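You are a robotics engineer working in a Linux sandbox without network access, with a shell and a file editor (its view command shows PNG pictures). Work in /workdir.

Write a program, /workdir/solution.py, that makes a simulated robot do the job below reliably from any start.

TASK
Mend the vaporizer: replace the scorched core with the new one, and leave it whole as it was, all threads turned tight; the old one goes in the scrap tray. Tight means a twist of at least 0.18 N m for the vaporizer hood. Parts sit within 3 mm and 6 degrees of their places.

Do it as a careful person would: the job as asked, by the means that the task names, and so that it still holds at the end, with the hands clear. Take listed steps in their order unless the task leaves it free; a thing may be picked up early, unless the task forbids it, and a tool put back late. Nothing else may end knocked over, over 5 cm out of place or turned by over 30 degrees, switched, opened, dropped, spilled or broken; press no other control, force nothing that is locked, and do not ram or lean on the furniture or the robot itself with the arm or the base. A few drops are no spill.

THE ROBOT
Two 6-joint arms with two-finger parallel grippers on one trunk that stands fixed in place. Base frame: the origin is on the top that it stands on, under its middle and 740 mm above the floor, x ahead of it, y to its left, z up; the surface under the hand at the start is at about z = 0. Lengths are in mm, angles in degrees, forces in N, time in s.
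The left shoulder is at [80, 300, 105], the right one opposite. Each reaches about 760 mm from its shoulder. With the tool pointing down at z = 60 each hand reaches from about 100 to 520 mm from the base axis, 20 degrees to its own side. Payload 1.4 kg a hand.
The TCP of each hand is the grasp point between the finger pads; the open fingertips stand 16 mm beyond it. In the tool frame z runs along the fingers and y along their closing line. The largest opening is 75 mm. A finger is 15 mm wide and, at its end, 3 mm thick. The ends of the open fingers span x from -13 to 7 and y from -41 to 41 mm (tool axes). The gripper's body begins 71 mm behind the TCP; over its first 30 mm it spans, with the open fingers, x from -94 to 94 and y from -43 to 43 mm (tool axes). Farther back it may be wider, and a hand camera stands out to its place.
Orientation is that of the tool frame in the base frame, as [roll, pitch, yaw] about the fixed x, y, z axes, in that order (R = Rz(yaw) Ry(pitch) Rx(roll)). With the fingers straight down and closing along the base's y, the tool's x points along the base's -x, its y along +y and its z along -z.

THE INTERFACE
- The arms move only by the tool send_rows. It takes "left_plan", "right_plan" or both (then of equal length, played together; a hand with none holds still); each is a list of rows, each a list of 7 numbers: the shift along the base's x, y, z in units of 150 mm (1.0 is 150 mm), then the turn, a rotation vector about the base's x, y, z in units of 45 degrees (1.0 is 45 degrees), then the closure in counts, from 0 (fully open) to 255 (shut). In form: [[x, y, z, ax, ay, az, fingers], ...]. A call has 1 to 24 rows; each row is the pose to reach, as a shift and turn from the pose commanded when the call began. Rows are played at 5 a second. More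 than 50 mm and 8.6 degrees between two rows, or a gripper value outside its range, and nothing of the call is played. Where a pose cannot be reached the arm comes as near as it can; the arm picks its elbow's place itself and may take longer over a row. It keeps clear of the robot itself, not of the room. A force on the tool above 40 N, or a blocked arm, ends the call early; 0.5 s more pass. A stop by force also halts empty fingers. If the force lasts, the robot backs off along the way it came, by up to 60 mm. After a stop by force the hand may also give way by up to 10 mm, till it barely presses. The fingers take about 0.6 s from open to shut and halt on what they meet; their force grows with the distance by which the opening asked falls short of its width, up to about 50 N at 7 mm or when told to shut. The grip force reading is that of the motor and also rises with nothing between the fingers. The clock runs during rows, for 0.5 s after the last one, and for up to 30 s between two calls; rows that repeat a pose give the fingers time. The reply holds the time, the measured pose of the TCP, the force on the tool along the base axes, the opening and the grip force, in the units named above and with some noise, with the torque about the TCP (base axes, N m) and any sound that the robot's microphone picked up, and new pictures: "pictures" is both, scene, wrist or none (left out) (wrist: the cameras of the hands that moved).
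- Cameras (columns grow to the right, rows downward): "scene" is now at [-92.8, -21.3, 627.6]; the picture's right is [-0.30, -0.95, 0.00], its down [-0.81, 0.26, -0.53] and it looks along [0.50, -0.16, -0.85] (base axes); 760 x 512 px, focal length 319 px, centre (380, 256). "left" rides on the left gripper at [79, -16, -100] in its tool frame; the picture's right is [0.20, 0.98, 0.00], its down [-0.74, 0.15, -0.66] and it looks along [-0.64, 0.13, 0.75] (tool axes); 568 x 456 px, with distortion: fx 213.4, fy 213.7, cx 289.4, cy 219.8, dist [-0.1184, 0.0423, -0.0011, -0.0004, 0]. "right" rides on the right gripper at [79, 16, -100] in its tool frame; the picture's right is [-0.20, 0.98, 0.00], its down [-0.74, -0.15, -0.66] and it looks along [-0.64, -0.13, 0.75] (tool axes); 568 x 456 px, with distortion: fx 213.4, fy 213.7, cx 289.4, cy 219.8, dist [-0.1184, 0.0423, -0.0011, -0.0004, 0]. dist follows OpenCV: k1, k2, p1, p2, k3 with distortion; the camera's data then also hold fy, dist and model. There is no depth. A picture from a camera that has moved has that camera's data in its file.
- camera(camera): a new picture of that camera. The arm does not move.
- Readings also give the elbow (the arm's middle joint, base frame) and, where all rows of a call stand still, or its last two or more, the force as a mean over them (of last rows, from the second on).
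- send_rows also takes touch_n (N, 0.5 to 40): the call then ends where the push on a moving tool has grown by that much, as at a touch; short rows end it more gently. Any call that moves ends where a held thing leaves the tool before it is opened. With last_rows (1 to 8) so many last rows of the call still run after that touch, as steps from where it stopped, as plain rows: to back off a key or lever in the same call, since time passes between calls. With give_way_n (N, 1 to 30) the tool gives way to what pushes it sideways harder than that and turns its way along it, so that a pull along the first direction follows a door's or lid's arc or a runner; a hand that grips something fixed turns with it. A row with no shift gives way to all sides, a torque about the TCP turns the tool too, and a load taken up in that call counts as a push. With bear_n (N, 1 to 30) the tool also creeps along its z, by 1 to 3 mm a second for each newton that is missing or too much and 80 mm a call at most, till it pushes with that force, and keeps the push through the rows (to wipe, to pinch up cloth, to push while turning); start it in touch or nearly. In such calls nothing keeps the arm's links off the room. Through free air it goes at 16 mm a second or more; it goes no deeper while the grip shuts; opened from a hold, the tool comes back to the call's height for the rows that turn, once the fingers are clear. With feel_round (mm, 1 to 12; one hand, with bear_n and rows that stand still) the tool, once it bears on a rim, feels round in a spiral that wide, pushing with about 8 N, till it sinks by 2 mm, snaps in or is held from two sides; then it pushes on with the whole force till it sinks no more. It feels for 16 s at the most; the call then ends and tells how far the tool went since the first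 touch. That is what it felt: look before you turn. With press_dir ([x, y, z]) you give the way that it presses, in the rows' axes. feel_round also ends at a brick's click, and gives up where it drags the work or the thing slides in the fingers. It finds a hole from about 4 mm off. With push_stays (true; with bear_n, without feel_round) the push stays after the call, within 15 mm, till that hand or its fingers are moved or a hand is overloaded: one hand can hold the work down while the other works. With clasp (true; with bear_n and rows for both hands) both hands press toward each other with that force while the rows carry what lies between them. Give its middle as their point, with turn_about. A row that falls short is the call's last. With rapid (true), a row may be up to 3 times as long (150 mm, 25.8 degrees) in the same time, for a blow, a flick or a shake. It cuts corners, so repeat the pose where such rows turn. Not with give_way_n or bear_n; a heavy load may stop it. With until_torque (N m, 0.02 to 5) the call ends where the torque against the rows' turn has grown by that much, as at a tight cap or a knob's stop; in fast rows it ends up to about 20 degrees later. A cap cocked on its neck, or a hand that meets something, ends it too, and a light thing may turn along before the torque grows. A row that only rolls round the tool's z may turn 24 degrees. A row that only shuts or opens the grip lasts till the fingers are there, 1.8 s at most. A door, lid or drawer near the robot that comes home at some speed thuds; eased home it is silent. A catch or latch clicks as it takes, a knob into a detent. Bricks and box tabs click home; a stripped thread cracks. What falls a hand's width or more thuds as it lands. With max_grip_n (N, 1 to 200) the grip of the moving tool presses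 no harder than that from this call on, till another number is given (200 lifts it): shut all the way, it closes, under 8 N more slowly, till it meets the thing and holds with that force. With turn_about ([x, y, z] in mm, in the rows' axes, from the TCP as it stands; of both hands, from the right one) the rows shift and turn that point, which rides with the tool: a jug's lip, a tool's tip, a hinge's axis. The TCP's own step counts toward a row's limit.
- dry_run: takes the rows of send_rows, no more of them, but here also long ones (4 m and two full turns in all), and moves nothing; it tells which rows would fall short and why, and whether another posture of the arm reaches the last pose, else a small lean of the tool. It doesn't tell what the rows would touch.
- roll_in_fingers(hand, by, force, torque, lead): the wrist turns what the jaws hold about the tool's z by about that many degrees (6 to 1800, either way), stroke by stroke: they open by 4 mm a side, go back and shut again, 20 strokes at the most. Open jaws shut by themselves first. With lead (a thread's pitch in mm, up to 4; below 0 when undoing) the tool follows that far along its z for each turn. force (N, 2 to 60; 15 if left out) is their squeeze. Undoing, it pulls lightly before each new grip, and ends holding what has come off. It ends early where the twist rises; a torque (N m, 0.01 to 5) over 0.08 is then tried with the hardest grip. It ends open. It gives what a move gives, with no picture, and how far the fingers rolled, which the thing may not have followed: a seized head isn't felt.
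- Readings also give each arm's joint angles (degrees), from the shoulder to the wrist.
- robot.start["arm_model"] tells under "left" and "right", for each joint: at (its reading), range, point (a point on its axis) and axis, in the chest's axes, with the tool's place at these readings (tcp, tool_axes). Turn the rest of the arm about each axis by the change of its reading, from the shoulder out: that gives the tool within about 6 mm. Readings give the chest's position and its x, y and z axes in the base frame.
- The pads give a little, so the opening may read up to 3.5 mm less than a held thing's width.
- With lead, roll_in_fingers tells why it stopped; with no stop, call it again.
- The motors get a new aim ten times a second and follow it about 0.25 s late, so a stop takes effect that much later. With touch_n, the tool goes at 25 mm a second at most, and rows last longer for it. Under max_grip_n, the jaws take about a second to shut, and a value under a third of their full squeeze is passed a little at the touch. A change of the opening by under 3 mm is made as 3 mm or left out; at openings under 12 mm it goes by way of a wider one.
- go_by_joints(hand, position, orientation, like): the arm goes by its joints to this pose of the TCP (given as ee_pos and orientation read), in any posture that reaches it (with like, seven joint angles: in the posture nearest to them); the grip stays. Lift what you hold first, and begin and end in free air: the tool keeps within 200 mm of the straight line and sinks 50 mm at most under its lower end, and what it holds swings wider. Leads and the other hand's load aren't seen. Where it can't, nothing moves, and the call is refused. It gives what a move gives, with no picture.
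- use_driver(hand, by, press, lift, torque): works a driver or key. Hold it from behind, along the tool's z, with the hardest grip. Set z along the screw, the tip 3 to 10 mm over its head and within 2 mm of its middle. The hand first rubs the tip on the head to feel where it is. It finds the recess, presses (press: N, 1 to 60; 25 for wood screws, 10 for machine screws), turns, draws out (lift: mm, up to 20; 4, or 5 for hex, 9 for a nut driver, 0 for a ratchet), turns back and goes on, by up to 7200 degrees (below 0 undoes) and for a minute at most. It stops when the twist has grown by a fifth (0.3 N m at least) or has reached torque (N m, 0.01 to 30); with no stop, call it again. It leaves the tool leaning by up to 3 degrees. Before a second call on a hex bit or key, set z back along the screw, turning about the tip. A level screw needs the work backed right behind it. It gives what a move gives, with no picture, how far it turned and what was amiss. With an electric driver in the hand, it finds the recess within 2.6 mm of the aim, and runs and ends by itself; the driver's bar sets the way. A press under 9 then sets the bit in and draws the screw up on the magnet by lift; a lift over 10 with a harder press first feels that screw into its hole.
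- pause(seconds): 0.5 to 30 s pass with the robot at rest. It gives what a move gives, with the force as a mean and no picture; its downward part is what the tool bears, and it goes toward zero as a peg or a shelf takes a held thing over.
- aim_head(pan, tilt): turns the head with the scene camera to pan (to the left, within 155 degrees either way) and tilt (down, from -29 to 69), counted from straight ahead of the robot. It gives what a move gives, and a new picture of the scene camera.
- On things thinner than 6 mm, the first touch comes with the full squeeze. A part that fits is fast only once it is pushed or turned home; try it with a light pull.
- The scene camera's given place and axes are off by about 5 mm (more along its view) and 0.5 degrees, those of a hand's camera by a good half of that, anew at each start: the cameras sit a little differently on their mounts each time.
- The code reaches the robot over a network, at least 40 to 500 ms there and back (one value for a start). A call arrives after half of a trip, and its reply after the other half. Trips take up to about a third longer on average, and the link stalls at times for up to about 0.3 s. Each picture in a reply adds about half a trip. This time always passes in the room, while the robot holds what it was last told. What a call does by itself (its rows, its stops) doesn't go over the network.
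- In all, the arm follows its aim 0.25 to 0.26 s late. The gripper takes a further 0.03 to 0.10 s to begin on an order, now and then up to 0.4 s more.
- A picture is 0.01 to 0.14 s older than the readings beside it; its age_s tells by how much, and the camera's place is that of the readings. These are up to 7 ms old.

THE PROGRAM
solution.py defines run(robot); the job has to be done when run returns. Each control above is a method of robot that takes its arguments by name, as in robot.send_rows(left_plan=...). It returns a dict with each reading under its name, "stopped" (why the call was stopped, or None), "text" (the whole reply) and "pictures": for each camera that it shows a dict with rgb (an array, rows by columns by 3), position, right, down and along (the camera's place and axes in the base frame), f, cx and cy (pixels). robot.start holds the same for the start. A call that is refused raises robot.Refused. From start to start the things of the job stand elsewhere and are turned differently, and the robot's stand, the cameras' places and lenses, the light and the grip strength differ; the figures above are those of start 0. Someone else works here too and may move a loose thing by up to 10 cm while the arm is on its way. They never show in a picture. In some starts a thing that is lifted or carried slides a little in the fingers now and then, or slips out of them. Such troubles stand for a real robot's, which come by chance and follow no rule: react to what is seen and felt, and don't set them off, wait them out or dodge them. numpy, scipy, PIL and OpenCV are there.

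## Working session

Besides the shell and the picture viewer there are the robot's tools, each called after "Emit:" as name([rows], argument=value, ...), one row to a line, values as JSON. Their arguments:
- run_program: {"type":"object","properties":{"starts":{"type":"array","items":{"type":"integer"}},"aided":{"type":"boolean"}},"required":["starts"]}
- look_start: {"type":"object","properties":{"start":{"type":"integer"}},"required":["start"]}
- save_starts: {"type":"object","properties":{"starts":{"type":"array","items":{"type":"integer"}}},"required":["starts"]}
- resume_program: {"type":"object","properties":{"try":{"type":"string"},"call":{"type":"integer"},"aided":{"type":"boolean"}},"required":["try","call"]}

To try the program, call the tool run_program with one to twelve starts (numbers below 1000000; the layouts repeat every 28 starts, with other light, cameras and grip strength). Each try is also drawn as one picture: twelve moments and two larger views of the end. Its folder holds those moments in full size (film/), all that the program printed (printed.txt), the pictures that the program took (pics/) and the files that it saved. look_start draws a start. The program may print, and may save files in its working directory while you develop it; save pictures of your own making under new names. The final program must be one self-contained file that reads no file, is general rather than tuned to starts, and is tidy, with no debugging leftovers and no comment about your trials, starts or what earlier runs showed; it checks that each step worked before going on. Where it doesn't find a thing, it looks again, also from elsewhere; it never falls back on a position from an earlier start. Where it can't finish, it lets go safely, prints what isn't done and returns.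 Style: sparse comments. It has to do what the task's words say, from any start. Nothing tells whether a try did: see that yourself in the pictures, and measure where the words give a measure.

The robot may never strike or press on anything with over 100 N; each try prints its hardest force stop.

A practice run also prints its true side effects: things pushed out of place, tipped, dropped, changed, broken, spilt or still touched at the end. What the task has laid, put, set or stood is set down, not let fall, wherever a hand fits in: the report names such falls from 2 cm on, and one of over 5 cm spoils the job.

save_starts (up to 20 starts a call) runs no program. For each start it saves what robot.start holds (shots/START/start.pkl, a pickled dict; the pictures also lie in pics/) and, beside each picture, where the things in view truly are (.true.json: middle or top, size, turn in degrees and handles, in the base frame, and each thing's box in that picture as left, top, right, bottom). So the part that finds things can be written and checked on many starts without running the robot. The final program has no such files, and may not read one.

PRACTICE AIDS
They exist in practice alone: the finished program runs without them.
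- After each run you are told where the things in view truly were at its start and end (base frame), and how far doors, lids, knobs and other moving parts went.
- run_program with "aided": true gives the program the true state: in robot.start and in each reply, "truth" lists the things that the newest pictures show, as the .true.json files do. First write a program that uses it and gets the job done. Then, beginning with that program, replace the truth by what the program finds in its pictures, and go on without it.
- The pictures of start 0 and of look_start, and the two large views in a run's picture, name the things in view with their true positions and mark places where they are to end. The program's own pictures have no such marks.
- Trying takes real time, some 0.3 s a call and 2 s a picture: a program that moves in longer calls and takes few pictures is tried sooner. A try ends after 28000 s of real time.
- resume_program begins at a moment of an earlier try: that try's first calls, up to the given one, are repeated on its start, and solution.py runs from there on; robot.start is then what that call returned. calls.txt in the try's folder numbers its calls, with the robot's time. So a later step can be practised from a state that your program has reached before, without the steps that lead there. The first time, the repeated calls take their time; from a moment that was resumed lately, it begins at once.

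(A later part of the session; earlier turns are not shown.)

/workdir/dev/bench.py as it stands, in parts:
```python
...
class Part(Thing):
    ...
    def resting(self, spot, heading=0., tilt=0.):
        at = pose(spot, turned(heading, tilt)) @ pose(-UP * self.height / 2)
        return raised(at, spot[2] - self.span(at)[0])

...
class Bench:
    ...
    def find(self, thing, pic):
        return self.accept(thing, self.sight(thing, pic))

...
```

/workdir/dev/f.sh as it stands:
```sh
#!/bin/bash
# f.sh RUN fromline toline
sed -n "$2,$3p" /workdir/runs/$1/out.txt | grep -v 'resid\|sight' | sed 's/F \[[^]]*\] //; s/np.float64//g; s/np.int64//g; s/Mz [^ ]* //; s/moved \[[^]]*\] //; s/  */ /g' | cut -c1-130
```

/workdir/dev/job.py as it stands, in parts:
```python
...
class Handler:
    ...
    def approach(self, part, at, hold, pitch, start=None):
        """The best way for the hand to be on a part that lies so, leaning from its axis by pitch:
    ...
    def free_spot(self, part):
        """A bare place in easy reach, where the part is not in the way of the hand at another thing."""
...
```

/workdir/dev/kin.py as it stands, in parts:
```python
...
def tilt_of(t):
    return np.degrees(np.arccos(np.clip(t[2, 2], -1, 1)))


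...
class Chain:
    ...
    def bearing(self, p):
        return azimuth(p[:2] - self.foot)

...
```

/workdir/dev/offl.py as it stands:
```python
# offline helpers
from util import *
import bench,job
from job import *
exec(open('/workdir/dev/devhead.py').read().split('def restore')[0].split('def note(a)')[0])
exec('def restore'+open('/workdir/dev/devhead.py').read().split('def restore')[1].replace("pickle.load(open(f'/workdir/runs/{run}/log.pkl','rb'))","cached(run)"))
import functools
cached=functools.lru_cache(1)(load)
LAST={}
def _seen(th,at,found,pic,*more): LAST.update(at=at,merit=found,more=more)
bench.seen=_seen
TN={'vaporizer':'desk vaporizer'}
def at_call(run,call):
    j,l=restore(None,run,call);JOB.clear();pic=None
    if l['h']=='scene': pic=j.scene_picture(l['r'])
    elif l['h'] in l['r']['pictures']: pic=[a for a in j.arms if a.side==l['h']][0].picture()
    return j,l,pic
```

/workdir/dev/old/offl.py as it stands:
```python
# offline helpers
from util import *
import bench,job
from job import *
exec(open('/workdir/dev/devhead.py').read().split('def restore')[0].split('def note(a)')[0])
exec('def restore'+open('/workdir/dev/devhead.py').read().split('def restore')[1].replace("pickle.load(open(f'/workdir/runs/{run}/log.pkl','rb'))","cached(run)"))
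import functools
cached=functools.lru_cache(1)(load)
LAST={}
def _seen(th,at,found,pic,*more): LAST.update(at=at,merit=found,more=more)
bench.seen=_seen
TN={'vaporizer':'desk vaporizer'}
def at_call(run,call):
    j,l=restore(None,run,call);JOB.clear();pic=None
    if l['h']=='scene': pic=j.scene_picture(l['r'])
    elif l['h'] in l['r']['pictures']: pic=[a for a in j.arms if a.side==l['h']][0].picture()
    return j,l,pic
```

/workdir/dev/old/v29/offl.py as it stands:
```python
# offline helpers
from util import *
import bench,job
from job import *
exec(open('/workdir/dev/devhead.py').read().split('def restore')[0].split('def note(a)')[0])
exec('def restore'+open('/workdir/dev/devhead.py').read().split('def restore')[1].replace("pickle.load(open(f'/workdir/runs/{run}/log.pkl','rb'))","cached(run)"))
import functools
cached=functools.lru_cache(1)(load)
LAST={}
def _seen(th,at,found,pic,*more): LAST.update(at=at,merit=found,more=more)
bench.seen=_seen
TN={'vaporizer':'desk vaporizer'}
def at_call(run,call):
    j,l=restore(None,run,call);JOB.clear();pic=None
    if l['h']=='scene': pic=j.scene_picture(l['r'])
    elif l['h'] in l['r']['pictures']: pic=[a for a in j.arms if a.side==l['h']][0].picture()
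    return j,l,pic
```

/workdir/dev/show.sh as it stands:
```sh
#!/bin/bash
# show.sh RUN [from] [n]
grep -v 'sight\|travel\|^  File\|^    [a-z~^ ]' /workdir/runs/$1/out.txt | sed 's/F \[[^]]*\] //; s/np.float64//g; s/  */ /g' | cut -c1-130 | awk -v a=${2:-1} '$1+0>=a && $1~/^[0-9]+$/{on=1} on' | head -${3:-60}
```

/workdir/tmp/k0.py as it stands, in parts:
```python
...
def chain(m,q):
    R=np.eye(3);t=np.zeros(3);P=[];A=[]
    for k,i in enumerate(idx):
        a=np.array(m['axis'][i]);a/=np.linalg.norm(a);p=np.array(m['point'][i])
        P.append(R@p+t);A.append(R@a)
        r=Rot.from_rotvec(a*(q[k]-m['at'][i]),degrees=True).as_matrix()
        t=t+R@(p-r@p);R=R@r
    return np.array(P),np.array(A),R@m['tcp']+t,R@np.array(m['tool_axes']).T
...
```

Emit:
run_program(starts=[160,217,164,165,166,168,169,171,173,174,176,178], aided=true)

```text
start 160: the program ran to its end; ended at 727 s after 237 calls; force stops 0; side effects: none; picture: runs/034_start160/film.png
truly, at the start (base frame, mm): desk vaporizer middle [337.0, -125.0, 38.0], turned -143.0 degrees; new core middle [433.0, -318.0, 20.0], turned 87.0 degrees; mouthpiece middle [337.0, -125.0, 173.0], turned -143.0 degrees; vaporizer hood middle [337.0, -125.0, 110.0], turned -143.0 degrees; leaflet middle [591.0, 107.0, 133.0], turned -91.0 degrees; scrap tray middle [184.0, -427.0, 11.0], turned -153.0 degrees; tissue box middle [670.0, -430.0, 63.0], turned -71.0 degrees
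truly, at the end (base frame, mm): desk vaporizer middle [337.0, -125.0, 38.0], turned -143.0 degrees; mouthpiece middle [336.0, -125.0, 173.0], turned 61.0 degrees; vaporizer hood middle [337.0, -125.0, 110.0], turned 148.0 degrees; scorched core middle [186.0, -430.0, 24.0], turned 120.0 degrees; scrap tray inside top [185.0, -427.0, 4.0], turned -154.0 degrees; scrap tray middle [185.0, -427.0, 11.0], turned -154.0 degrees; leaflet middle [591.0, 107.0, 133.0], turned -91.0 degrees
cpu 112 DROP hood aside [-100.   98.   89.] | injected | DROP chamber aside [ -11. -129.   33.] | injected | WIGGLE mouthpiece 2.5 | WIGGLE mouthpiece 4 | RETRY mouthpiece | DONE |

start 217: the program ran to its end; ended at 860 s after 281 calls; force stops 0; side effects: none; picture: runs/034_start217/film.png
truly, at the start (base frame, mm): desk vaporizer middle [247.0, 272.0, 38.0], turned -133.0 degrees; new core middle [177.0, 131.0, 20.0], turned -143.0 degrees; screen cap middle [248.0, 272.0, 133.0], turned -133.0 degrees; mouthpiece middle [432.0, 242.0, 11.0], turned -113.0 degrees; vaporizer hood middle [247.0, 272.0, 110.0], turned -132.0 degrees; scrap tray inside top [339.0, -127.0, 4.0], turned -56.0 degrees; scrap tray middle [339.0, -127.0, 11.0], turned -56.0 degrees; vape box middle [620.0, -240.0, 11.0], turned -56.0 degrees; leaflet middle [515.0, 480.0, 133.0], turned -106.0 degrees; tissue box middle [620.0, -30.0, 63.0], turned -71.0 degrees; flower tin middle [620.0, -590.0, 23.0], turned -125.0 degrees
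truly, at the end (base frame, mm): desk vaporizer middle [246.0, 272.0, 38.0], turned -133.0 degrees; new core middle [195.0, 29.0, 18.0], turned -7.0 degrees; seal ring middle [298.0, 278.0, 63.0], turned -127.0 degrees; herb chamber middle [270.0, 388.0, 17.0], turned -99.0 degrees; screen cap middle [269.0, 388.0, 36.0], turned -98.0 degrees; mouthpiece middle [462.0, 249.0, 11.0], turned -165.0 degrees; vaporizer hood middle [348.0, 146.0, 48.0], turned -125.0 degrees; scorched core middle [341.0, -130.0, 24.0], turned -177.0 degrees; scrap tray inside top [339.0, -127.0, 4.0], turned -56.0 degrees; leaflet middle [517.0, 483.0, 133.0], turned -106.0 degrees; aroma pod middle [335.0, -785.0, 24.0], turned -90.0 degrees; scrap tray middle [339.0, -127.0, 11.0], turned -56.0 degrees
cpu 177 DROP chamber aside [ 28. 137.  38.] | injected | DROP core seat [ 72. 125.  99.] | injected | Stopped: new core could not be moved |

start 164: the program ran to its end; ended at 607 s after 216 calls; force stops 0; side effects: none; picture: runs/034_start164/film.png
truly, at the start (base frame, mm): desk vaporizer middle [271.0, -125.0, 38.0], turned -76.0 degrees; new core middle [258.0, -423.0, 20.0], turned 40.0 degrees; mouthpiece middle [271.0, -125.0, 173.0], turned -76.0 degrees; vaporizer hood middle [271.0, -125.0, 110.0], turned -76.0 degrees; scrap tray inside top [465.0, -516.0, 4.0], turned -121.0 degrees; scrap tray middle [465.0, -516.0, 11.0], turned -121.0 degrees; leaflet middle [516.0, 16.0, 133.0], turned -103.0 degrees; tissue box middle [670.0, -430.0, 63.0], turned -71.0 degrees
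truly, at the end (base frame, mm): desk vaporizer middle [271.0, -125.0, 38.0], turned -76.0 degrees; mouthpiece middle [272.0, -125.0, 173.0], turned -43.0 degrees; vaporizer hood middle [271.0, -125.0, 110.0], turned -44.0 degrees; scorched core middle [465.0, -517.0, 24.0], turned -146.0 degrees; scrap tray inside top [465.0, -516.0, 4.0], turned -121.0 degrees; leaflet middle [516.0, 16.0, 133.0], turned -103.0 degrees; scrap tray middle [465.0, -516.0, 11.0], turned -121.0 degrees
cpu 66 DROP core seat [ 59. 109. 105.] | DROP ring seat [-1.  1. 53.] | injected | DONE |

start 165: the program ran to its end; ended at 710 s after 254 calls; force stops 0; side effects: none; picture: runs/034_start165/film.png
truly, at the start (base frame, mm): desk vaporizer middle [266.0, -137.0, 38.0], turned -121.0 degrees; new core middle [302.0, -268.0, 20.0], turned 178.0 degrees; mouthpiece middle [266.0, -137.0, 173.0], turned -121.0 degrees; vaporizer hood middle [266.0, -137.0, 110.0], turned -121.0 degrees; scrap tray inside top [365.0, -420.0, 4.0], turned -59.0 degrees; leaflet middle [542.0, 219.0, 133.0], turned -83.0 degrees; scrap tray middle [365.0, -420.0, 11.0], turned -59.0 degrees; tissue box middle [670.0, -330.0, 63.0], turned -71.0 degrees; vape box middle [670.0, -540.0, 11.0], turned -56.0 degrees
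truly, at the end (base frame, mm): desk vaporizer middle [266.0, -137.0, 38.0], turned -121.0 degrees; mouthpiece middle [267.0, -137.0, 173.0], turned -97.0 degrees; vaporizer hood middle [266.0, -137.0, 110.0], turned -96.0 degrees; scorched core middle [364.0, -421.0, 24.0], turned 167.0 degrees; scrap tray inside top [365.0, -420.0, 4.0], turned -59.0 degrees; leaflet middle [542.0, 219.0, 133.0], turned -83.0 degrees; scrap tray middle [365.0, -420.0, 11.0], turned -59.0 degrees
cpu 93 DROP chamber aside [107. -38.  50.] | injected | something came along with part | tray is not where it was | DROP ring seat [ 2.  2. 53.] | injected | fingers missed screen cap | DONE |

start 166: the program ran to its end; ended at 255 s after 64 calls; force stops 0; side effects: vape stem is still touched; picture: runs/034_start166/film.png
truly, at the start (base frame, mm): desk vaporizer middle [231.0, -139.0, 38.0], turned -53.0 degrees; new core middle [314.0, -283.0, 20.0], turned 141.0 degrees; mouthpiece middle [231.0, -139.0, 173.0], turned -53.0 degrees; vaporizer hood middle [231.0, -139.0, 110.0], turned -53.0 degrees; scrap tray inside top [232.0, -421.0, 4.0], turned -40.0 degrees; scrap tray middle [232.0, -421.0, 11.0], turned -40.0 degrees; tissue box middle [620.0, -480.0, 63.0], turned -71.0 degrees; leaflet middle [539.0, -26.0, 133.0], turned -94.0 degrees
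truly, at the end (base frame, mm): desk vaporizer middle [231.0, -139.0, 38.0], turned -53.0 degrees; new core middle [314.0, -283.0, 20.0], turned 141.0 degrees; seal ring middle [230.0, -140.0, 92.0], turned -52.0 degrees; herb chamber middle [230.0, -140.0, 114.0], turned -52.0 degrees; screen cap middle [229.0, -140.0, 133.0], turned -51.0 degrees; mouthpiece middle [38.0, -207.0, 65.0], turned -113.0 degrees; vaporizer hood middle [81.0, -19.0, 27.0], turned 166.0 degrees; scorched core middle [231.0, -139.0, 85.0], turned -52.0 degrees; scrap tray inside top [232.0, -421.0, 4.0], turned -40.0 degrees; scrap tray middle [232.0, -421.0, 11.0], turned -40.0 degrees; tissue box middle [620.0, -480.0, 63.0], turned -71.0 degrees
cpu 40 DROP hood aside [-52. 136.  94.] | injected | reach: vaporizer hood cannot be taken from where it is | reach: vaporizer hood cannot be taken from where it is | Stopped: vaporizer hood cannot be taken from where it is |

start 168: the program ran to its end; ended at 541 s after 178 calls; force stops 0; side effects: none; picture: runs/034_start168/film.png
truly, at the start (base frame, mm): desk vaporizer middle [279.0, -105.0, 38.0], turned -161.0 degrees; new core middle [371.0, -286.0, 20.0], turned 101.0 degrees; mouthpiece middle [279.0, -105.0, 173.0], turned -161.0 degrees; vaporizer hood middle [279.0, -105.0, 110.0], turned -161.0 degrees; scrap tray inside top [445.0, -443.0, 4.0], turned -128.0 degrees; scrap tray middle [445.0, -443.0, 11.0], turned -128.0 degrees; tissue box middle [620.0, -380.0, 63.0], turned -71.0 degrees; leaflet middle [541.0, 87.0, 133.0], turned -86.0 degrees; vape box middle [620.0, -590.0, 11.0], turned -56.0 degrees
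truly, at the end (base frame, mm): desk vaporizer middle [279.0, -105.0, 38.0], turned -161.0 degrees; new core middle [279.0, -106.0, 85.0], turned 143.0 degrees; seal ring middle [279.0, -106.0, 92.0], turned -149.0 degrees; herb chamber middle [278.0, -106.0, 114.0], turned 119.0 degrees; screen cap middle [279.0, -106.0, 133.0], turned 122.0 degrees; mouthpiece middle [11.0, -257.0, 11.0], turned -175.0 degrees; vaporizer hood middle [134.0, -45.0, 27.0], turned -35.0 degrees; scorched core middle [446.0, -441.0, 24.0], turned 136.0 degrees; scrap tray inside top [445.0, -443.0, 4.0], turned -128.0 degrees; leaflet middle [541.0, 87.0, 133.0], turned -86.0 degrees; scrap tray middle [445.0, -443.0, 11.0], turned -128.0 degrees; tissue box middle [620.0, -380.0, 63.0], turned -71.0 degrees
cpu 125 DROP chamber aside [   9. -119.   36.] | injected | something came along with part | DROP hood seat [  2.   4. 147.] | injected | Stopped: mouthpiece is nowhere to be seen |

start 169: the program ran to its end; ended at 678 s after 214 calls; force stops 0; side effects: vape stem on the floor; picture: runs/034_start169/film.png
truly, at the start (base frame, mm): desk vaporizer middle [286.0, -140.0, 38.0], turned -153.0 degrees; new core middle [401.0, -274.0, 20.0], turned -57.0 degrees; mouthpiece middle [286.0, -140.0, 173.0], turned -153.0 degrees; vaporizer hood middle [286.0, -140.0, 110.0], turned -153.0 degrees; scrap tray inside top [417.0, -390.0, 4.0], turned 7.0 degrees; scrap tray middle [417.0, -390.0, 11.0], turned 7.0 degrees; leaflet middle [562.0, 133.0, 133.0], turned -70.0 degrees; tissue box middle [670.0, -430.0, 63.0], turned -71.0 degrees
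truly, at the end (base frame, mm): desk vaporizer middle [286.0, -140.0, 38.0], turned -153.0 degrees; new core middle [286.0, -141.0, 85.0], turned -28.0 degrees; seal ring middle [286.0, -141.0, 92.0], turned 141.0 degrees; herb chamber middle [285.0, -141.0, 114.0], turned -19.0 degrees; screen cap middle [285.0, -141.0, 133.0], turned -72.0 degrees; vaporizer hood middle [166.0, -56.0, 27.0], turned -34.0 degrees; scorched core middle [416.0, -387.0, 24.0], turned 159.0 degrees; scrap tray inside top [417.0, -390.0, 4.0], turned 7.0 degrees; leaflet middle [562.0, 133.0, 133.0], turned -70.0 degrees; scrap tray middle [417.0, -390.0, 11.0], turned 7.0 degrees
cpu 156 DROP chamber aside [  5. -41.  36.] | injected | right arm cannot reach [ 155. -162.   26.] | DROP hood seat [ 3.  6. 71.] | injected | Stopped: mouthpiece is nowhere to be seen |

start 171: the program ran to its end; ended at 736 s after 249 calls; force stops 0; side effects: none; picture: runs/034_start171/film.png
truly, at the start (base frame, mm): desk vaporizer middle [290.0, -146.0, 38.0], turned -114.0 degrees; new core middle [224.0, -322.0, 20.0], turned 88.0 degrees; mouthpiece middle [290.0, -146.0, 173.0], turned -114.0 degrees; vaporizer hood middle [290.0, -146.0, 110.0], turned -114.0 degrees; scrap tray inside top [344.0, -415.0, 4.0], turned -166.0 degrees; scrap tray middle [344.0, -415.0, 11.0], turned -166.0 degrees; leaflet middle [529.0, 103.0, 133.0], turned -85.0 degrees; tissue box middle [670.0, -430.0, 63.0], turned -71.0 degrees
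truly, at the end (base frame, mm): desk vaporizer middle [290.0, -145.0, 38.0], turned -114.0 degrees; mouthpiece middle [289.0, -145.0, 173.0], turned -114.0 degrees; vaporizer hood middle [290.0, -145.0, 110.0], turned -89.0 degrees; scorched core middle [343.0, -414.0, 24.0], turned -170.0 degrees; scrap tray inside top [344.0, -415.0, 4.0], turned -166.0 degrees; leaflet middle [544.0, 105.0, 133.0], turned -83.0 degrees; scrap tray middle [344.0, -415.0, 11.0], turned -166.0 degrees
cpu 82 DROP hood aside [-0. -4. 62.] | injected | DROP core tray [  67. -168.   38.] | injected | MOVED leaflet [530.0, 103.0, 133.0] [544.0, 105.0, 133.0] -85.0 -83.0 | WIGGLE mouthpiece 2.5 | DONE |

start 173: the program ran to its end; ended at 656 s after 224 calls; force stops 0; side effects: none; picture: runs/034_start173/film.png
truly, at the start (base frame, mm): desk vaporizer middle [247.0, -109.0, 38.0], turned -145.0 degrees; new core middle [405.0, -88.0, 20.0], turned -81.0 degrees; mouthpiece middle [247.0, -109.0, 173.0], turned -145.0 degrees; vaporizer hood middle [247.0, -109.0, 110.0], turned -145.0 degrees; scrap tray inside top [414.0, -356.0, 4.0], turned -108.0 degrees; scrap tray middle [414.0, -356.0, 11.0], turned -108.0 degrees; tissue box middle [670.0, -330.0, 63.0], turned -71.0 degrees; leaflet middle [585.0, 61.0, 133.0], turned -89.0 degrees; vape box middle [670.0, -540.0, 11.0], turned -56.0 degrees
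truly, at the end (base frame, mm): desk vaporizer middle [247.0, -109.0, 38.0], turned -145.0 degrees; mouthpiece middle [247.0, -109.0, 173.0], turned -121.0 degrees; vaporizer hood middle [247.0, -109.0, 110.0], turned -121.0 degrees; scorched core middle [413.0, -357.0, 24.0], turned 159.0 degrees; scrap tray inside top [415.0, -357.0, 4.0], turned -108.0 degrees; leaflet middle [585.0, 61.0, 133.0], turned -89.0 degrees; scrap tray middle [415.0, -357.0, 11.0], turned -108.0 degrees
cpu 97 DROP chamber aside [ 24. -41.  32.] | injected | DROP core seat [ 2.  3. 53.] | injected | DONE |

start 174: the program ran to its end; ended at 1013 s after 309 calls; force stops 0; side effects: none; picture: runs/034_start174/film.png
truly, at the start (base frame, mm): desk vaporizer middle [243.0, -171.0, 38.0], turned -132.0 degrees; mouthpiece middle [243.0, -171.0, 173.0], turned -132.0 degrees; vaporizer hood middle [243.0, -171.0, 110.0], turned -132.0 degrees; scrap tray inside top [464.0, -513.0, 4.0], turned -116.0 degrees; leaflet middle [495.0, 186.0, 133.0], turned -75.0 degrees; scrap tray middle [464.0, -513.0, 11.0], turned -116.0 degrees; tissue box middle [670.0, -430.0, 63.0], turned -71.0 degrees
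truly, at the end (base frame, mm): desk vaporizer middle [242.0, -172.0, 38.0], turned -132.0 degrees; mouthpiece middle [136.0, -188.0, 11.0], turned -152.0 degrees; vaporizer hood middle [242.0, -172.0, 110.0], turned 0.0 degrees; scorched core middle [467.0, -511.0, 24.0], turned 163.0 degrees; scrap tray inside top [464.0, -513.0, 4.0], turned -116.0 degrees; leaflet middle [495.0, 186.0, 133.0], turned -75.0 degrees; scrap tray middle [464.0, -513.0, 11.0], turned -116.0 degrees
cpu 179 injected | something is in way of right arm | right arm has no free way | right arm has no free way | right arm has no free way | right arm has no free way | something is in way of right arm | something is in way of right arm | Stopped: mouthpiece could not be moved |

start 176: the program ran to its end; ended at 612 s after 223 calls; force stops 0; side effects: none; picture: runs/034_start176/film.png
truly, at the start (base frame, mm): desk vaporizer middle [281.0, -132.0, 38.0], turned -93.0 degrees; new core middle [404.0, -218.0, 20.0], turned -66.0 degrees; mouthpiece middle [281.0, -132.0, 173.0], turned -93.0 degrees; vaporizer hood middle [281.0, -132.0, 110.0], turned -93.0 degrees; scrap tray inside top [457.0, -376.0, 4.0], turned -104.0 degrees; scrap tray middle [457.0, -376.0, 11.0], turned -104.0 degrees; tissue box middle [670.0, -330.0, 63.0], turned -71.0 degrees; leaflet middle [610.0, 51.0, 133.0], turned -97.0 degrees; vape box middle [670.0, -540.0, 11.0], turned -56.0 degrees
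truly, at the end (base frame, mm): desk vaporizer middle [281.0, -132.0, 38.0], turned -93.0 degrees; mouthpiece middle [281.0, -133.0, 173.0], turned -59.0 degrees; vaporizer hood middle [281.0, -132.0, 110.0], turned -62.0 degrees; scorched core middle [458.0, -376.0, 24.0], turned -142.0 degrees; scrap tray inside top [457.0, -376.0, 4.0], turned -104.0 degrees; leaflet middle [610.0, 51.0, 133.0], turned -97.0 degrees; scrap tray middle [457.0, -376.0, 11.0], turned -104.0 degrees
cpu 78 DROP core seat [ 2.  1. 84.] | injected | DROP ring seat [ 2.  1. 31.] | injected | DONE |

start 178: the program ran to its end; ended at 913 s after 288 calls; force stops 0; side effects: none; picture: runs/034_start178/film.png
truly, at the start (base frame, mm): desk vaporizer middle [217.0, 198.0, 38.0], turned -86.0 degrees; new core middle [404.0, -52.0, 20.0], turned 82.0 degrees; mouthpiece middle [217.0, 198.0, 173.0], turned -86.0 degrees; vaporizer hood middle [217.0, 198.0, 110.0], turned -86.0 degrees; scrap tray inside top [439.0, -228.0, 4.0], turned -87.0 degrees; scrap tray middle [439.0, -228.0, 11.0], turned -87.0 degrees; leaflet middle [599.0, 279.0, 133.0], turned -87.0 degrees; vape box middle [670.0, -340.0, 11.0], turned -56.0 degrees; tissue box middle [670.0, -130.0, 63.0], turned -71.0 degrees
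truly, at the end (base frame, mm): desk vaporizer middle [217.0, 200.0, 38.0], turned -87.0 degrees; mouthpiece middle [218.0, 200.0, 173.0], turned -61.0 degrees; vaporizer hood middle [217.0, 200.0, 110.0], turned -61.0 degrees; scorched core middle [455.0, -247.0, 24.0], turned -146.0 degrees; scrap tray inside top [439.0, -228.0, 4.0], turned -87.0 degrees; scrap tray middle [439.0, -228.0, 11.0], turned -87.0 degrees; leaflet middle [599.0, 279.0, 133.0], turned -87.0 degrees
cpu 139 DROP core seat [-48. 100.  95.] | injected | held thing left tool | DROP chamber seat [  4.  -1. 115.] | injected | DONE |
```

```bash
cd /workdir; cat > tmp/slips.py <<'E'
import glob,re,numpy as np
n=0
for f in sorted(glob.glob('/workdir/runs/0[23]*/out.txt')):
    run=f.split('/')[3]
    if run[:3] not in('024','027','028','029','030','031','033','034','035','036','037','038','039'): continue
    n+=1;L=open(f).read().split('\n');pick=None;k=0;held=False;out=[]
    for i,l in enumerate(L):
        m=re.match(r'(\d+) (\S+) \[([^\]]*)\].* w (\S+) (\S+)',l)
        if 'plan' in l: k+=1;pick=None
        if not m: continue
        p=np.array(m[3].split(),float);w,F=float(m[4]),float(m[5])
        if F>8 and w>3 and not held: pick=p;held=True
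        elif F<3: held=False
        elif held and w<2:
            held=False
            if not any(x.startswith('DROP') for x in L[max(0,i-3):i]) and pick is not None: out.append(f'{m[1]} carry{k} {m[2]} {(p-pick).round()}')
    if out: print(run,*out,sep=' | ')
print(n)
E
python3 tmp/slips.py; dev/f.sh 034_start217 '/DROP core/' '$' | grep "plan\|MISHAP\|FISH\|any" | head -16
```

```text
033_start154 | 115 carry7 ring>seat [-45. -15. 110.]
033_start198 | 114 carry5 core>tray [   0. -230.   89.]
88
MISHAP injected
 fit new core -2.38 any 1 [239.6 273.2 88.1] tilt 5.7 ERR [-168.4 21.2 70.1] ttilt 111
 fit new core 0.79 any 1 [409.6 249.1 20.3] tilt 54.5 ERR [ 1.6 -2.9 2.3] ttilt 111
 fit new core -2.32 any 1 [406.2 247.2 19.5] tilt 54.0 ERR [-1.8 -4.8 1.5] ttilt 111
 fit new core -1.6 any 1 [412.8 246.7 20.6] tilt 0.0 ERR [ 4.8 -5.3 2.6] ttilt 111
 fit new core -7.34 any 1 [401.6 450.1 20. ] tilt 55.4 ERR [ -6.4 198.1 2. ] ttilt 111
 fit new core 1.72 any 1 [405.1 247.2 22.3] tilt 67.9 ERR [-2.9 -4.8 4.3] ttilt 111
 fit new core 9.33 any 1 [404.5 253.2 22.7] tilt 110.8 ERR [-3.5 1.2 4.7] ttilt 111
 plan new core inf None
FISH new core 18.0 43.96800490435545 ((-52.743746150332115), (165.0))
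 fit new core 17.01 any 1 [216.5 80. 22.1] tilt 111.4 ERR [-7.5 -2. 4.1] ttilt 111
 plan new core 22.2 (20, (116), (29.0), (-96.0), (103.0), array([213.95, 97.88, 23.2 ]))
 fit new core 16.33 any 1 [213.7 74.4 22.3] tilt 109.5 ERR [-7.3 -2.6 4.3] ttilt 111
 plan new core 21.1 (20, (80), (-97.0), (-97.0), (103.0), array([214.28, 89.84, 23.2 ]))
 fit new core 16.85 any 1 [211.8 65.6 22.6] tilt 109.1 ERR [-7.2 -1.4 4.6] ttilt 111
 plan new core 21.1 (20, (80), (-96.0), (-97.0), (103.0), array([214.58, 81.81, 23.2 ]))
```

```bash
cd /workdir; for f in runs/02[4-9]_*/out.txt runs/03[0134]_*/out.txt; do awk -v f=$f '/^DROP/{d=NR} /plan/{k++} /^[0-9]+ /{ if($0~/left the tool/ && NR-d>2 && $2!="ring>aside" && $2 !~ /^\[/) print substr(f,6,12),"carry",k,$1,$2,$3,$4,$5,$6,"| from",p; p=$3" "$4" "$5" "$6} /not in the fingers/{if(NR-d>8)print substr(f,6,12),"carry",k,$0}' $f; done | cut -c1-140; cat > tmp/s1.py <<'E'
from offl import *
run='034_start217';s,L=cached(run)
c=[i for i,l in enumerate(L,1) if l['tag']=='core>seat' and l['r']['pictures'] and not l.get('held')][-3]
j,l,pic=at_call(run,c);b=j.bench;p=b.new;b.find(p,pic);print(p.centre,tilt_of(p.pose),j.free_spot(p),j.arm.chain.bearing(p.centre))
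h=p.fallen[0]
for pitch in range(64,100,4):
    cost,start=j.approach(p,p.pose,h,pitch)
    print(pitch,round(cost,1),[[round(j.approach(p,p.resting(np.array(sp),0,t),h,pitch,start)[0],1) for t in (0,7,15)] for sp in (j.free_spot(p),[300,20,0.],[150,0,0.])] if start is not None else '')
E
./py tmp/s1.py | sed 's/np.float64//g' | grep -v MOVED
```

```text
024_start10/ carry 5 MISHAP the seal ring is not in the fingers
024_start10/ carry 6     raise Mishap(f'the {part.name} is not in the fingers')
024_start10/ carry 6 <run_path>.Mishap: the seal ring is not in the fingers
024_start11/ carry 3 MISHAP the seal ring is not in the fingers
024_start11/ carry 4     raise Mishap(f'the {part.name} is not in the fingers')
024_start11/ carry 4 <run_path>.Mishap: the seal ring is not in the fingers
024_start12/ carry 1 46 hood>aside [281.4 -97.1 224.4] lag | from [281.4 -96.9 153.9] lag
024_start14/ carry 3 MISHAP the seal ring is not in the fingers
024_start6/o carry 3 MISHAP the seal ring is not in the fingers
024_start6/o carry 4     raise Mishap(f'the {part.name} is not in the fingers')
024_start6/o carry 4 <run_path>.Mishap: the seal ring is not in the fingers
026_start100 carry 5 MISHAP the seal ring is not in the fingers
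026_start100 carry 6 MISHAP the seal ring is not in the fingers
026_start101 carry 7 MISHAP the seal ring is not in the fingers
026_start101 carry 12 MISHAP the seal ring is not in the fingers
026_start101 carry 15 MISHAP the seal ring is not in the fingers
026_start101 carry 16 MISHAP the seal ring is not in the fingers
026_start101 carry 19 267 ring>seat [ 343.4 -136.1 130.4] | from [ 343.4 -135.5 117.6]
026_start101 carry 19 MISHAP the seal ring is not in the fingers
026_start101 carry 20 282 ring>seat [ 341.2 -126.1 131.8] | from [ 341.8 -125.9 118.
026_start101 carry 20 MISHAP the seal ring is not in the fingers
026_start101 carry 26 356 drop [ 235.8 -106.1 175. | from [178.1 -94.6 95.7] lag
026_start102 carry 5 98 ring>seat [355.4 254.8 133.1] lag | from [355.1 254.7 117.8] lag
026_start103 carry 8 MISHAP the seal ring is not in the fingers
026_start103 carry 13 MISHAP the seal ring is not in the fingers
026_start103 carry 14 MISHAP the seal ring is not in the fingers
026_start103 carry 15 MISHAP the seal ring is not in the fingers
026_start104 carry 5 MISHAP the seal ring is not in the fingers
026_start104 carry 7 MISHAP the seal ring is not in the fingers
026_start104 carry 8 MISHAP the seal ring is not in the fingers
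026_start104 carry 9 MISHAP the seal ring is not in the fingers
026_start107 carry 3 MISHAP the seal ring is not in the fingers
026_start107 carry 6 114 ring>seat [ 187.1 -101.4 127.4] | from [187.1 -99.9 105.9] lag
026_start108 carry 5 MISHAP the seal ring is not in the fingers
026_start109 carry 5 MISHAP the seal ring is not in the fingers
026_start110 carry 7 MISHAP the seal ring is not in the fingers
026_start111 carry 4 MISHAP the seal ring is not in the fingers
026_start111 carry 5 MISHAP the seal ring is not in the fingers
026_start111 carry 7 MISHAP the seal ring is not in the fingers
026_start111 carry 11 MISHAP the seal ring is not in the fingers
026_start111 carry 15 MISHAP the seal ring is not in the fingers
026_start111 carry 16 MISHAP the seal ring is not in the fingers
027_start118 carry 3 MISHAP the seal ring is not in the fingers
027_start118 carry 4 MISHAP the seal ring is not in the fingers
027_start119 carry 3 MISHAP the seal ring is not in the fingers
027_start120 carry 3 MISHAP the seal ring is not in the fingers
027_start121 carry 3 MISHAP the seal ring is not in the fingers
029_start125 carry 4 79 core>tray [ 312.4 -141.5 125.8] | from [ 312.7 -140.7 107.3]
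029_start127 carry 8 145 ring>seat [334.4 -99.3 127.8] lag | from [334.7 -98.7 105.9] lag
029_start127 carry 9 156 ring>seat [335.3 -97.3 125.2] lag | from [334.9 -97.2 108.1] lag
029_start131 carry 5 93 core>seat [ 449.3 -146.3 186.6] | from [ 450.3 -145.6 71.
029_start131 carry 6 MISHAP the new core is not in the fingers
029_start133 carry 1 43 hood>aside [239.2 273.9 192. ] | from [238.6 274.2 157. ]
029_start135 carry 8 136 hood>seat [ 321.9 -202. 175.3] | from [ 310.6 -206.5 95.
030_start142 carry 2 56 chamber>aside [353.7 209.2 178.1] lag | from [399.6 186.3 138.8] lag
030_start150 carry 4 79 core>tray [206.1 207.1 104.1] lag | from [206.9 208.4 103.6] lag
030_start158 carry 8 121 hood>seat [285.3 415. 173.2] lag | from [272.3 408.2 98.8] lag
030_start161 carry 11 212 mouthpiece>seat [408.9 210.8 44.4] lag | from [402. 205.6 34.3] lag
030_start161 carry 12 226 mouthpiece>seat [406. 211.4 43.4] lag | from [402.9 204.8 31.8] lag
031_start145 carry 7 122 core>seat [382.4 -85.3 69.3] lag | from [381.6 -85.4 42.3] lag
031_start149 carry 2 55 hood>aside [231.6 -28.4 135.6] lag | from [ 302.7 -177.2 224.2]
031_start152 carry 9 153 ring>seat [265.7 -49. 78.7] lag | from [266.1 -48.4 78.5] lag
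033_start154 carry 7 115 ring>seat [ 258.8 -156.1 190.6] | from [ 304.1 -141.6 107.
033_start157 carry 8 MISHAP the herb chamber is not in the fingers
033_start198 carry 5 114 core>tray [397.9 -44.8 196.9] lag | from [396.8 185. 126.9] lag
034_start178 carry 10 167 core>seat [367.7 82.7 52.5] lag | from [368.3 81.8 28.2] lag
[188.83  32.86  22.22] 108.546142384059 [188.  30.   0.] -64.25487827888868
64 inf 
68 inf 
72 inf 
76 inf 
80 0.9 [[inf, inf, inf], [inf, inf, inf], [inf, inf, inf]]
84 0.9 [[inf, inf, inf], [inf, inf, inf], [inf, inf, inf]]
88 0.9 [[inf, inf, inf], [inf, inf, inf], [inf, inf, inf]]
92 0.9 [[inf, inf, inf], [inf, inf, inf], [inf, inf, inf]]
96 0.9 [[inf, inf, inf], [inf, inf, inf], [inf, inf, inf]]
```

```bash
cd /workdir; n=$(grep -n "in the way" runs/034_start174/out.txt | head -1 | cut -d: -f1); dev/f.sh 034_start174 $((n-8)) $((n+32)); grep "out of reach\|leant" runs/034_start174/out.txt | head -2 | cut -c100-330; for s in 165 168; do n=$(grep -n "came along" runs/034_start$s/out.txt | head -1 | cut -d: -f1); echo; dev/f.sh 034_start$s $((n-10)) $((n+8)); done; n=$(grep -n "tray is not" runs/034_start165/out.txt | head -1 | cut -d: -f1); dev/f.sh 034_start165 $((n-4)) $((n+1)); grep "fit scrap" runs/034_start165/out.txt | cut -c1-140
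```

```text
 fit mouthpiece 15.95 any 1 [ 131. -188.9 9.9] tilt 97.2 ERR [-5. -0.9 -1.1] ttilt 100
 plan mouthpiece inf None
 plan mouthpiece inf None
FISH mouthpiece 14.8 55.62320857962928 ((12.42104959497874), (150.00000000000003))
243 mouthpiece>seat [ 127.7 -193. 57.6] lag [-0.1 -0.1 1. 0.2] w 65.8 0.0
 travel 7.8 clear 6.3 rows 13
244 mouthpiece>seat [ 125.7 -187.6 52.7] lag [0. 0. 0. 0.] w 65.8 0.0 right hand out of reach, approached as far as the arm can: r
MISHAP something is in the way of the right arm
245 mouthpiece>seat [ 125.8 -187.8 52.9] lag [ 0.5 -0.3 0.2 -0.1] w 65.8 0.0
246 mouthpiece>seat [ 125.9 -187.6 53.1] lag [ 0.2 0. 0.4 -0.1] w 73.7 0.1
247 mouthpiece>seat [ 124.8 -189. 79.2] lag [-0.7 -2.2 -4.7 -0.3] w 73.7 0.0
248 mouthpiece>seat [ 125.2 -188.7 79.8] lag [ 0.1 -2.1 -4.1 -0.3] w 34.8 0.2
249 mouthpiece>seat [ 125.2 -188.7 79.8] lag [ 0.1 -2.1 -4.1 -0.3] w 34.8 0.0
 fit mouthpiece 13.46 any 1 [ 130.3 -188.5 10. ] tilt 99.0 ERR [-5.7 -0.5 -1. ] ttilt 100
 travel 3.8 clear 13.1 rows 15
250 hood>seat [ 233.8 -178.1 186.7] lag [ 0.7 0. -1.5 -0.2] w 34.8 0.0
 fit vaporizer hood 12.77 any 1 [ 237. -176.3 109.2] tilt 0.6 ERR [-5. -4.3 -0.8] ttilt 0
 travel 2.6 clear 17.6 rows 16
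251 mouthpiece>seat [ 125.7 -190.1 76.9] lag [-0. 1. 2.1 -0.2] w 34.8 0.1
 fit mouthpiece 15.22 any 1 [ 130.1 -188.9 10.7] tilt 98.8 ERR [-5.9 -0.9 -0.3] ttilt 100
 plan mouthpiece inf None
 plan mouthpiece inf None
FISH mouthpiece 17.1 48.59130516133624 ((162.7549009843769), (165.0))
252 mouthpiece>seat [ 126.1 -190.6 76.7] lag [ 0.7 -0.1 1.4 -0.2] w 58.7 0.0
 travel 133.6 clear -8.2 rows 27
MISHAP the right arm has no free way
253 mouthpiece>seat [ 125.9 -190.7 76.9] lag [ 0.1 -0.2 0.2 0. ] w 58.7 0.2
254 mouthpiece>seat [ 126.3 -190.9 77.1] lag [ 0.5 -0.4 0.5 0. ] w 73.7 0.1
255 mouthpiece>seat [ 125.7 -192.2 105.1] lag [-0.4 -2.1 -2.8 -0.2] w 73.7 0.0
256 mouthpiece>seat [ 125.8 -191.9 105.9] lag [-0.2 -1.8 -2. -0.2] w 34.8 0.0
 travel 1.4 clear 17.9 rows 4
257 mouthpiece>seat [ 125. -192.3 76.4] lag [ 0.2 -1.2 1.4 -0.5] w 34.8 0.2
 fit mouthpiece 14.72 any 1 [ 129.8 -188.9 11.1] tilt 99.0 ERR [-6.2 -0.9 0.1] ttilt 100
 travel 3.4 clear 13.1 rows 17
258 hood>seat [ 233.3 -178.5 189. ] lag [-0.6 -0.7 2.6 -0.1] w 34.8 0.0
ight hand out of reach, approached as far as the arm can: row 13 (row 13: the arm would meet the robot's body; short by 11.0 mm and 0.0 degrees)
 right hand out of reach, approached as far as the arm can: row 3 (row 3: the arm would meet the robot's body; short by 9.0 mm and 2.0 degrees)

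69 ring>aside [ 249. -148. 144.9] lag [-0.7 0.9 2.6 -0.6] w 52.7 0.0
70 ring>aside [ 249.4 -148.6 103.8] lag [-0.1 -0.1 4.4 -0. ] w 52.7 0.1
71 ring>aside [ 249.2 -148.6 103.2] lag [-0.2 -0.1 3.8 -0. ] w 35.5 16.5
72 ring>aside [ 249.2 -148.6 103.2] lag [-0.2 -0.1 3.8 -0. ] w 42.7 0.1
73 ring>aside [ 249.2 -148.6 103.2] lag [-0.3 -0.1 3.8 -0. ] w 35.7 11.8
74 ring>aside [ 249.2 -149. 128. ] lag [-0.7 -0.3 -4.7 -0. ] w 35.7 11.6
75 ring>aside [ 249.2 -148.7 103.2] lag [ 0.8 0.2 4.6 -0.2] w 35.7 12.0
76 ring>aside [ 249.3 -148.8 103.4] lag [-0.2 0.1 0.1 0.1] w 35.7 12.7
77 ring>aside [ 249.1 -149.1 103.5] lag [-0.3 -0.3 0.2 0.1] w 50.7 0.0
MISHAP something came along with the part
78 ring>aside [ 249.1 -149.1 103.5] lag [ 0. 0. 0. -0.] w 50.7 0.0
79 ring>aside [ 248.4 -149.2 130.1] lag [-1. -0.5 -4.6 0. ] w 50.7 0.0
 fit seal ring 17.25 any 1 [ 251.6 -147.4 93.3] tilt 0.9 ERR [-14.4 -9.4 1.3] ttilt 0
 plan seal ring 7.9 (9.3, 2, (39.0), (35.0), (0.0), array([ 300.43, -132.33, 58.2 ]))
80 ring>aside [ 250.3 -148.6 105. ] lag [ 0.1 0.3 3.5 -0.1] w 50.7 0.1
81 ring>aside [ 251.3 -149. 106. ] lag [ 0.9 -0.1 3.6 -0.3] w 50.7 0.1
82 ring>aside [ 251. -148.7 105.7] lag [ 0.6 0.2 3.3 -0.3] w 35.4 16.9

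72 ring>aside [ 275.2 -109.5 107.4] lag [ 1.7 0.8 5.6 -0.2] w 52.0 0.1
73 ring>aside [ 273.9 -110.4 104.1] lag [ 1.1 0.1 3. -0.2] w 52.0 0.2
74 ring>aside [ 273.9 -110.1 104.2] lag [ 1.9 -0.5 2.4 0.1] w 52.0 0.0
75 ring>aside [ 273.5 -109.3 104.3] lag [1.5 0.3 2.5 0.1] w 36.3 14.9
76 ring>aside [ 273.5 -109.3 104.3] lag [1.5 0.3 2.5 0.1] w 43.3 0.0
77 ring>aside [ 273.2 -109. 104.3] lag [1.2 0.5 2.5 0.1] w 36.3 10.5
78 ring>aside [ 274.1 -108.4 131.5] lag [ 0.2 0.1 -2.8 0.2] w 36.3 10.7
79 ring>aside [ 273.2 -109. 104.1] lag [ 0.8 -0.2 2.8 0. ] w 36.3 10.7
80 ring>aside [ 273.1 -109. 103.9] lag [ 0.6 -0.2 2.6 0. ] w 51.3 0.1
MISHAP something came along with the part
81 ring>aside [ 273. -109.1 104. ] lag [ 0. -0.1 0.1 0. ] w 51.3 0.2
82 ring>aside [ 273.2 -109.3 132.5] lag [-1.2 -0.1 -4. 0.3] w 51.3 0.1
 fit seal ring 16.68 any 1 [ 275. -107.9 93.6] tilt 2.0 ERR [-4. -1.9 1.6] ttilt 0
 plan seal ring 7.2 (9.3, 2, (42.0), (44.0), (0.0), array([300.53, -64.03, 58.2 ]))
83 ring>aside [ 274.9 -107.7 109.2] lag [ 1. 1.4 4.5 -0.1] w 51.3 0.1
84 ring>aside [ 274.5 -108.8 105.9] lag [0.6 1.3 2.6 0.2] w 51.3 0.0
85 ring>aside [ 274. -108.3 107.7] lag [ 1.5 0.6 3.7 -0.2] w 51.3 0.1
95 core>tray [ 367. -430.4 76.5] lag [-1.5 -3.9 5.2 0.5] w 22.8 22.2
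 fit scorched core 0.6 [ 370.6 -432.2 53.8] tilt 1.1 ERR [-21.4 -10.2 -1.2] ttilt 1
 fit scrap tray 14.0 any 1 [ 342.5 -431.9 11. ] tilt 0.0 ERR [-22.5 -11.9 0. ] ttilt 0
MISHAP the tray is not where it was
96 core>tray [ 367.3 -430.4 76.8] lag [0.4 0.4 0.3 0.3] w 22.8 22.5
   fit scrap tray 4.24 any 1 [ 349.4 -430.5   11. ] tilt 0.0 moved [ 349.4 -430.5    0. ] ERR [-15.6 -10.5   0. ] ttilt 0
   fit scrap tray -99 any 1 [ 0.  0. 11.] tilt 0.0 moved [0. 0. 0.] ERR [-365.  420.    0.] ttilt 0
   fit scrap tray 8.77 any 1 [ 350.3 -428.6   11. ] tilt 0.0 moved [ 350.3 -428.6    0. ] ERR [-14.7  -8.6   0. ] ttilt 0
   fit scrap tray 9.68 any 1 [ 372.4 -427.6   11. ] tilt 0.0 moved [ 372.4 -427.6    0. ] ERR [ 7.4 -7.6  0. ] ttilt 0
   fit scrap tray 14.0 any 1 [ 342.5 -431.9   11. ] tilt 0.0 moved [-29.9  -4.3   0. ] ERR [-22.5 -11.9   0. ] ttilt 0
   fit scrap tray 19.96 any 1 [ 342.4 -433.5   11. ] tilt 0.0 moved [-0.1 -1.7  0. ] ERR [-22.6 -13.5   0. ] ttilt 0
```

```bash
cd /workdir; n=$(grep -n "MOVED leaflet" runs/034_start171/out.txt | head -1 | cut -d: -f1); dev/f.sh 034_start171 $((n-14)) $((n+3)); echo; n=$(grep -n "cannot reach" runs/034_start169/out.txt | head -1 | cut -d: -f1); dev/f.sh 034_start169 $((n-12)) $((n+3)); echo;  dev/f.sh 034_start166 '/DROP/' '$' | grep "plan\|FISH\|MISHAP\|any" | head; echo; dev/show.sh 034_start178 163 8
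```

```text
 travel 3.8 clear 17.4 rows 19
231 mouthpiece>seat [407.5 14.8 56.8] lag [-1.3 -0.4 -3. 0.7] w 34.7 0.1
 fit mouthpiece 11.73 any 1 [409.3 19.6 13.1] tilt 99.6 ERR [-2.7 8.6 2.1] ttilt 100
 plan mouthpiece 18.0 (23, (84), (-66.0), (35.0), (0.0), array([ 289.37, -140.51, 146. ]))
232 mouthpiece>seat [407.6 14.9 56.7] lag [ 0.3 -0.5 -1.1 -0.3] w 46.7 0.0
 travel 13.7 clear 21.7 rows 30
233 mouthpiece>seat [406.6 25. 172.1] lag [ 3.1 1.6 -2.3 0.3] w 46.7 0.0
234 mouthpiece>seat [407.3 20.9 63. ] lag [ 0.2 -1.7 11.1 0. ] w 46.7 0.1
235 mouthpiece>seat [407.3 20.9 63. ] lag [ 0.6 -1.1 8.1 0.1] w 46.7 0.0
 fit mouthpiece 0.64 [408.4 18.2 10.9] tilt 99.6 ERR [-3.6 7.2 -0.1] ttilt 100
236 mouthpiece>seat [409.4 21.8 28.5] lag [ 2.9 2. 11.9 -0.3] w 46.7 0.1
237 mouthpiece>seat [408.6 21.1 18.9] lag [ 2.2 1.2 2.3 -0.3] w 26.9 21.7
MOVED leaflet [530.0, 103.0, 133.0] [544.0, 105.0, 133.0] -85.0 -83.0
238 mouthpiece>seat [408.9 21.5 39. ] lag [ -1.3 -0.3 -12. -0.2] w 26.8 21.6
 fit mouthpiece 0.41 [410.1 17.6 31.3] tilt 100.1 ERR [-2.9 6.6 0.3] ttilt 100
 travel 40.7 clear 7.6 rows 26

FISH seal ring 12.7 36.94702312806817 ((66.55588712468096), (180.0))
114 ring>aside [320.4 -89.4 104.2] lag [-0.7 0.1 -3.7 -0. ] w 46.7 0.0
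 travel 6.6 clear 9.7 rows 19
115 ring>aside [ 315.4 -110.6 107.7] lag [-1. 0.8 4.5 0.1] w 46.7 0.1
116 ring>aside [ 316.3 -109.7 82.5] lag [0.9 0.7 4.2 0. ] w 46.7 0.1
117 ring>aside [ 316.2 -110.6 80.5] lag [ 0.8 -0.2 2.3 0. ] w 21.4 10.6
118 ring>aside [ 317. -111.2 102.7] lag [-0.2 -1.2 -5.7 0.1] w 21.4 11.2
 travel 26.9 clear 9.0 rows 17
119 ring>aside [ 158.3 -163.9 53.3] lag [ 3. -0.8 0.3 -0.2] w 21.4 10.9
120 ring>aside [ 156. -161.9 34.8] lag [ 1.6 1. 2.6 -0.3] w 21.4 11.2
MISHAP the right arm cannot reach [ 155. -162. 26.]
121 ring>aside [ 156.2 -162.6 34.9] lag [ 0.6 -1. 0.1 -0.1] w 21.4 11.1
122 ring>aside [ 156.1 -162.8 59.1] lag [-1. -2. -2.7 0.1] w 21.4 11.5
 travel 7.8 clear 42.6 rows 1

MISHAP injected
 fit vaporizer hood -0.24 any 1 [ 73.4 -12.4 26.1] tilt 90.6 ERR [-7.6 6.6 -0.9] ttilt 90
 fit vaporizer hood 5.45 any 1 [ 73.1 -18.6 26. ] tilt 89.9 ERR [-7.9 0.4 -1. ] ttilt 90
 fit vaporizer hood 9.7 any 1 [ 71.5 -13. 30.9] tilt 89.8 ERR [-9.5 6. 3.9] ttilt 90
 fit vaporizer hood 10.34 any 1 [ 70.1 -13.5 30.2] tilt 89.6 ERR [-10.9 5.5 3.2] ttilt 90
 plan vaporizer hood inf None
FISH vaporizer hood inf None False
MISHAP reach: the vaporizer hood cannot be taken from where it is
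 fit vaporizer hood 7.93 any 1 [ 72.7 -16.6 24.7] tilt 88.7 ERR [-8.3 2.4 -2.3] ttilt 90
 plan vaporizer hood inf None

163 core>seat [371.4 82.7 70.6] lag [-0.4 1.3 4.8 -0.1] Mz -0.02 w 56.9 0.0
 resid 0.15 [ 1.73 -0.21 3.07 -0.56 -0.41 -0.04]
164 core>seat [371.3 82.7 70.6] lag [-0.7 1.3 4.3 -0.1] Mz 0.01 w 56.9 0.1
 fit new core 0.96 [371.2 84.7 19.4] tilt 111.1 moved [ 0.4 -0.7 0.6] ERR [-9.8 2.7 1.4] ttilt 111
165 core>seat [368.3 81.9 28.1] lag [ 1.2 1.2 5. -0.2] Mz -0.01 w 56.9 0.1
166 core>seat [368.3 81.8 28.2] lag [ 1.2 1.1 5.1 -0.2] Mz 0.02 w 35.5 24.5
167 core>seat [367.7 82.7 52.5] lag [0. 0. 0. 0.] Mz 0.03 w 21.4 0.0 stopped in row 6 (left hand): the held thing left the tool; t
MISHAP stopped in row 6 (left hand): the held thing left the tool; the commanded pose is now the measured one
```

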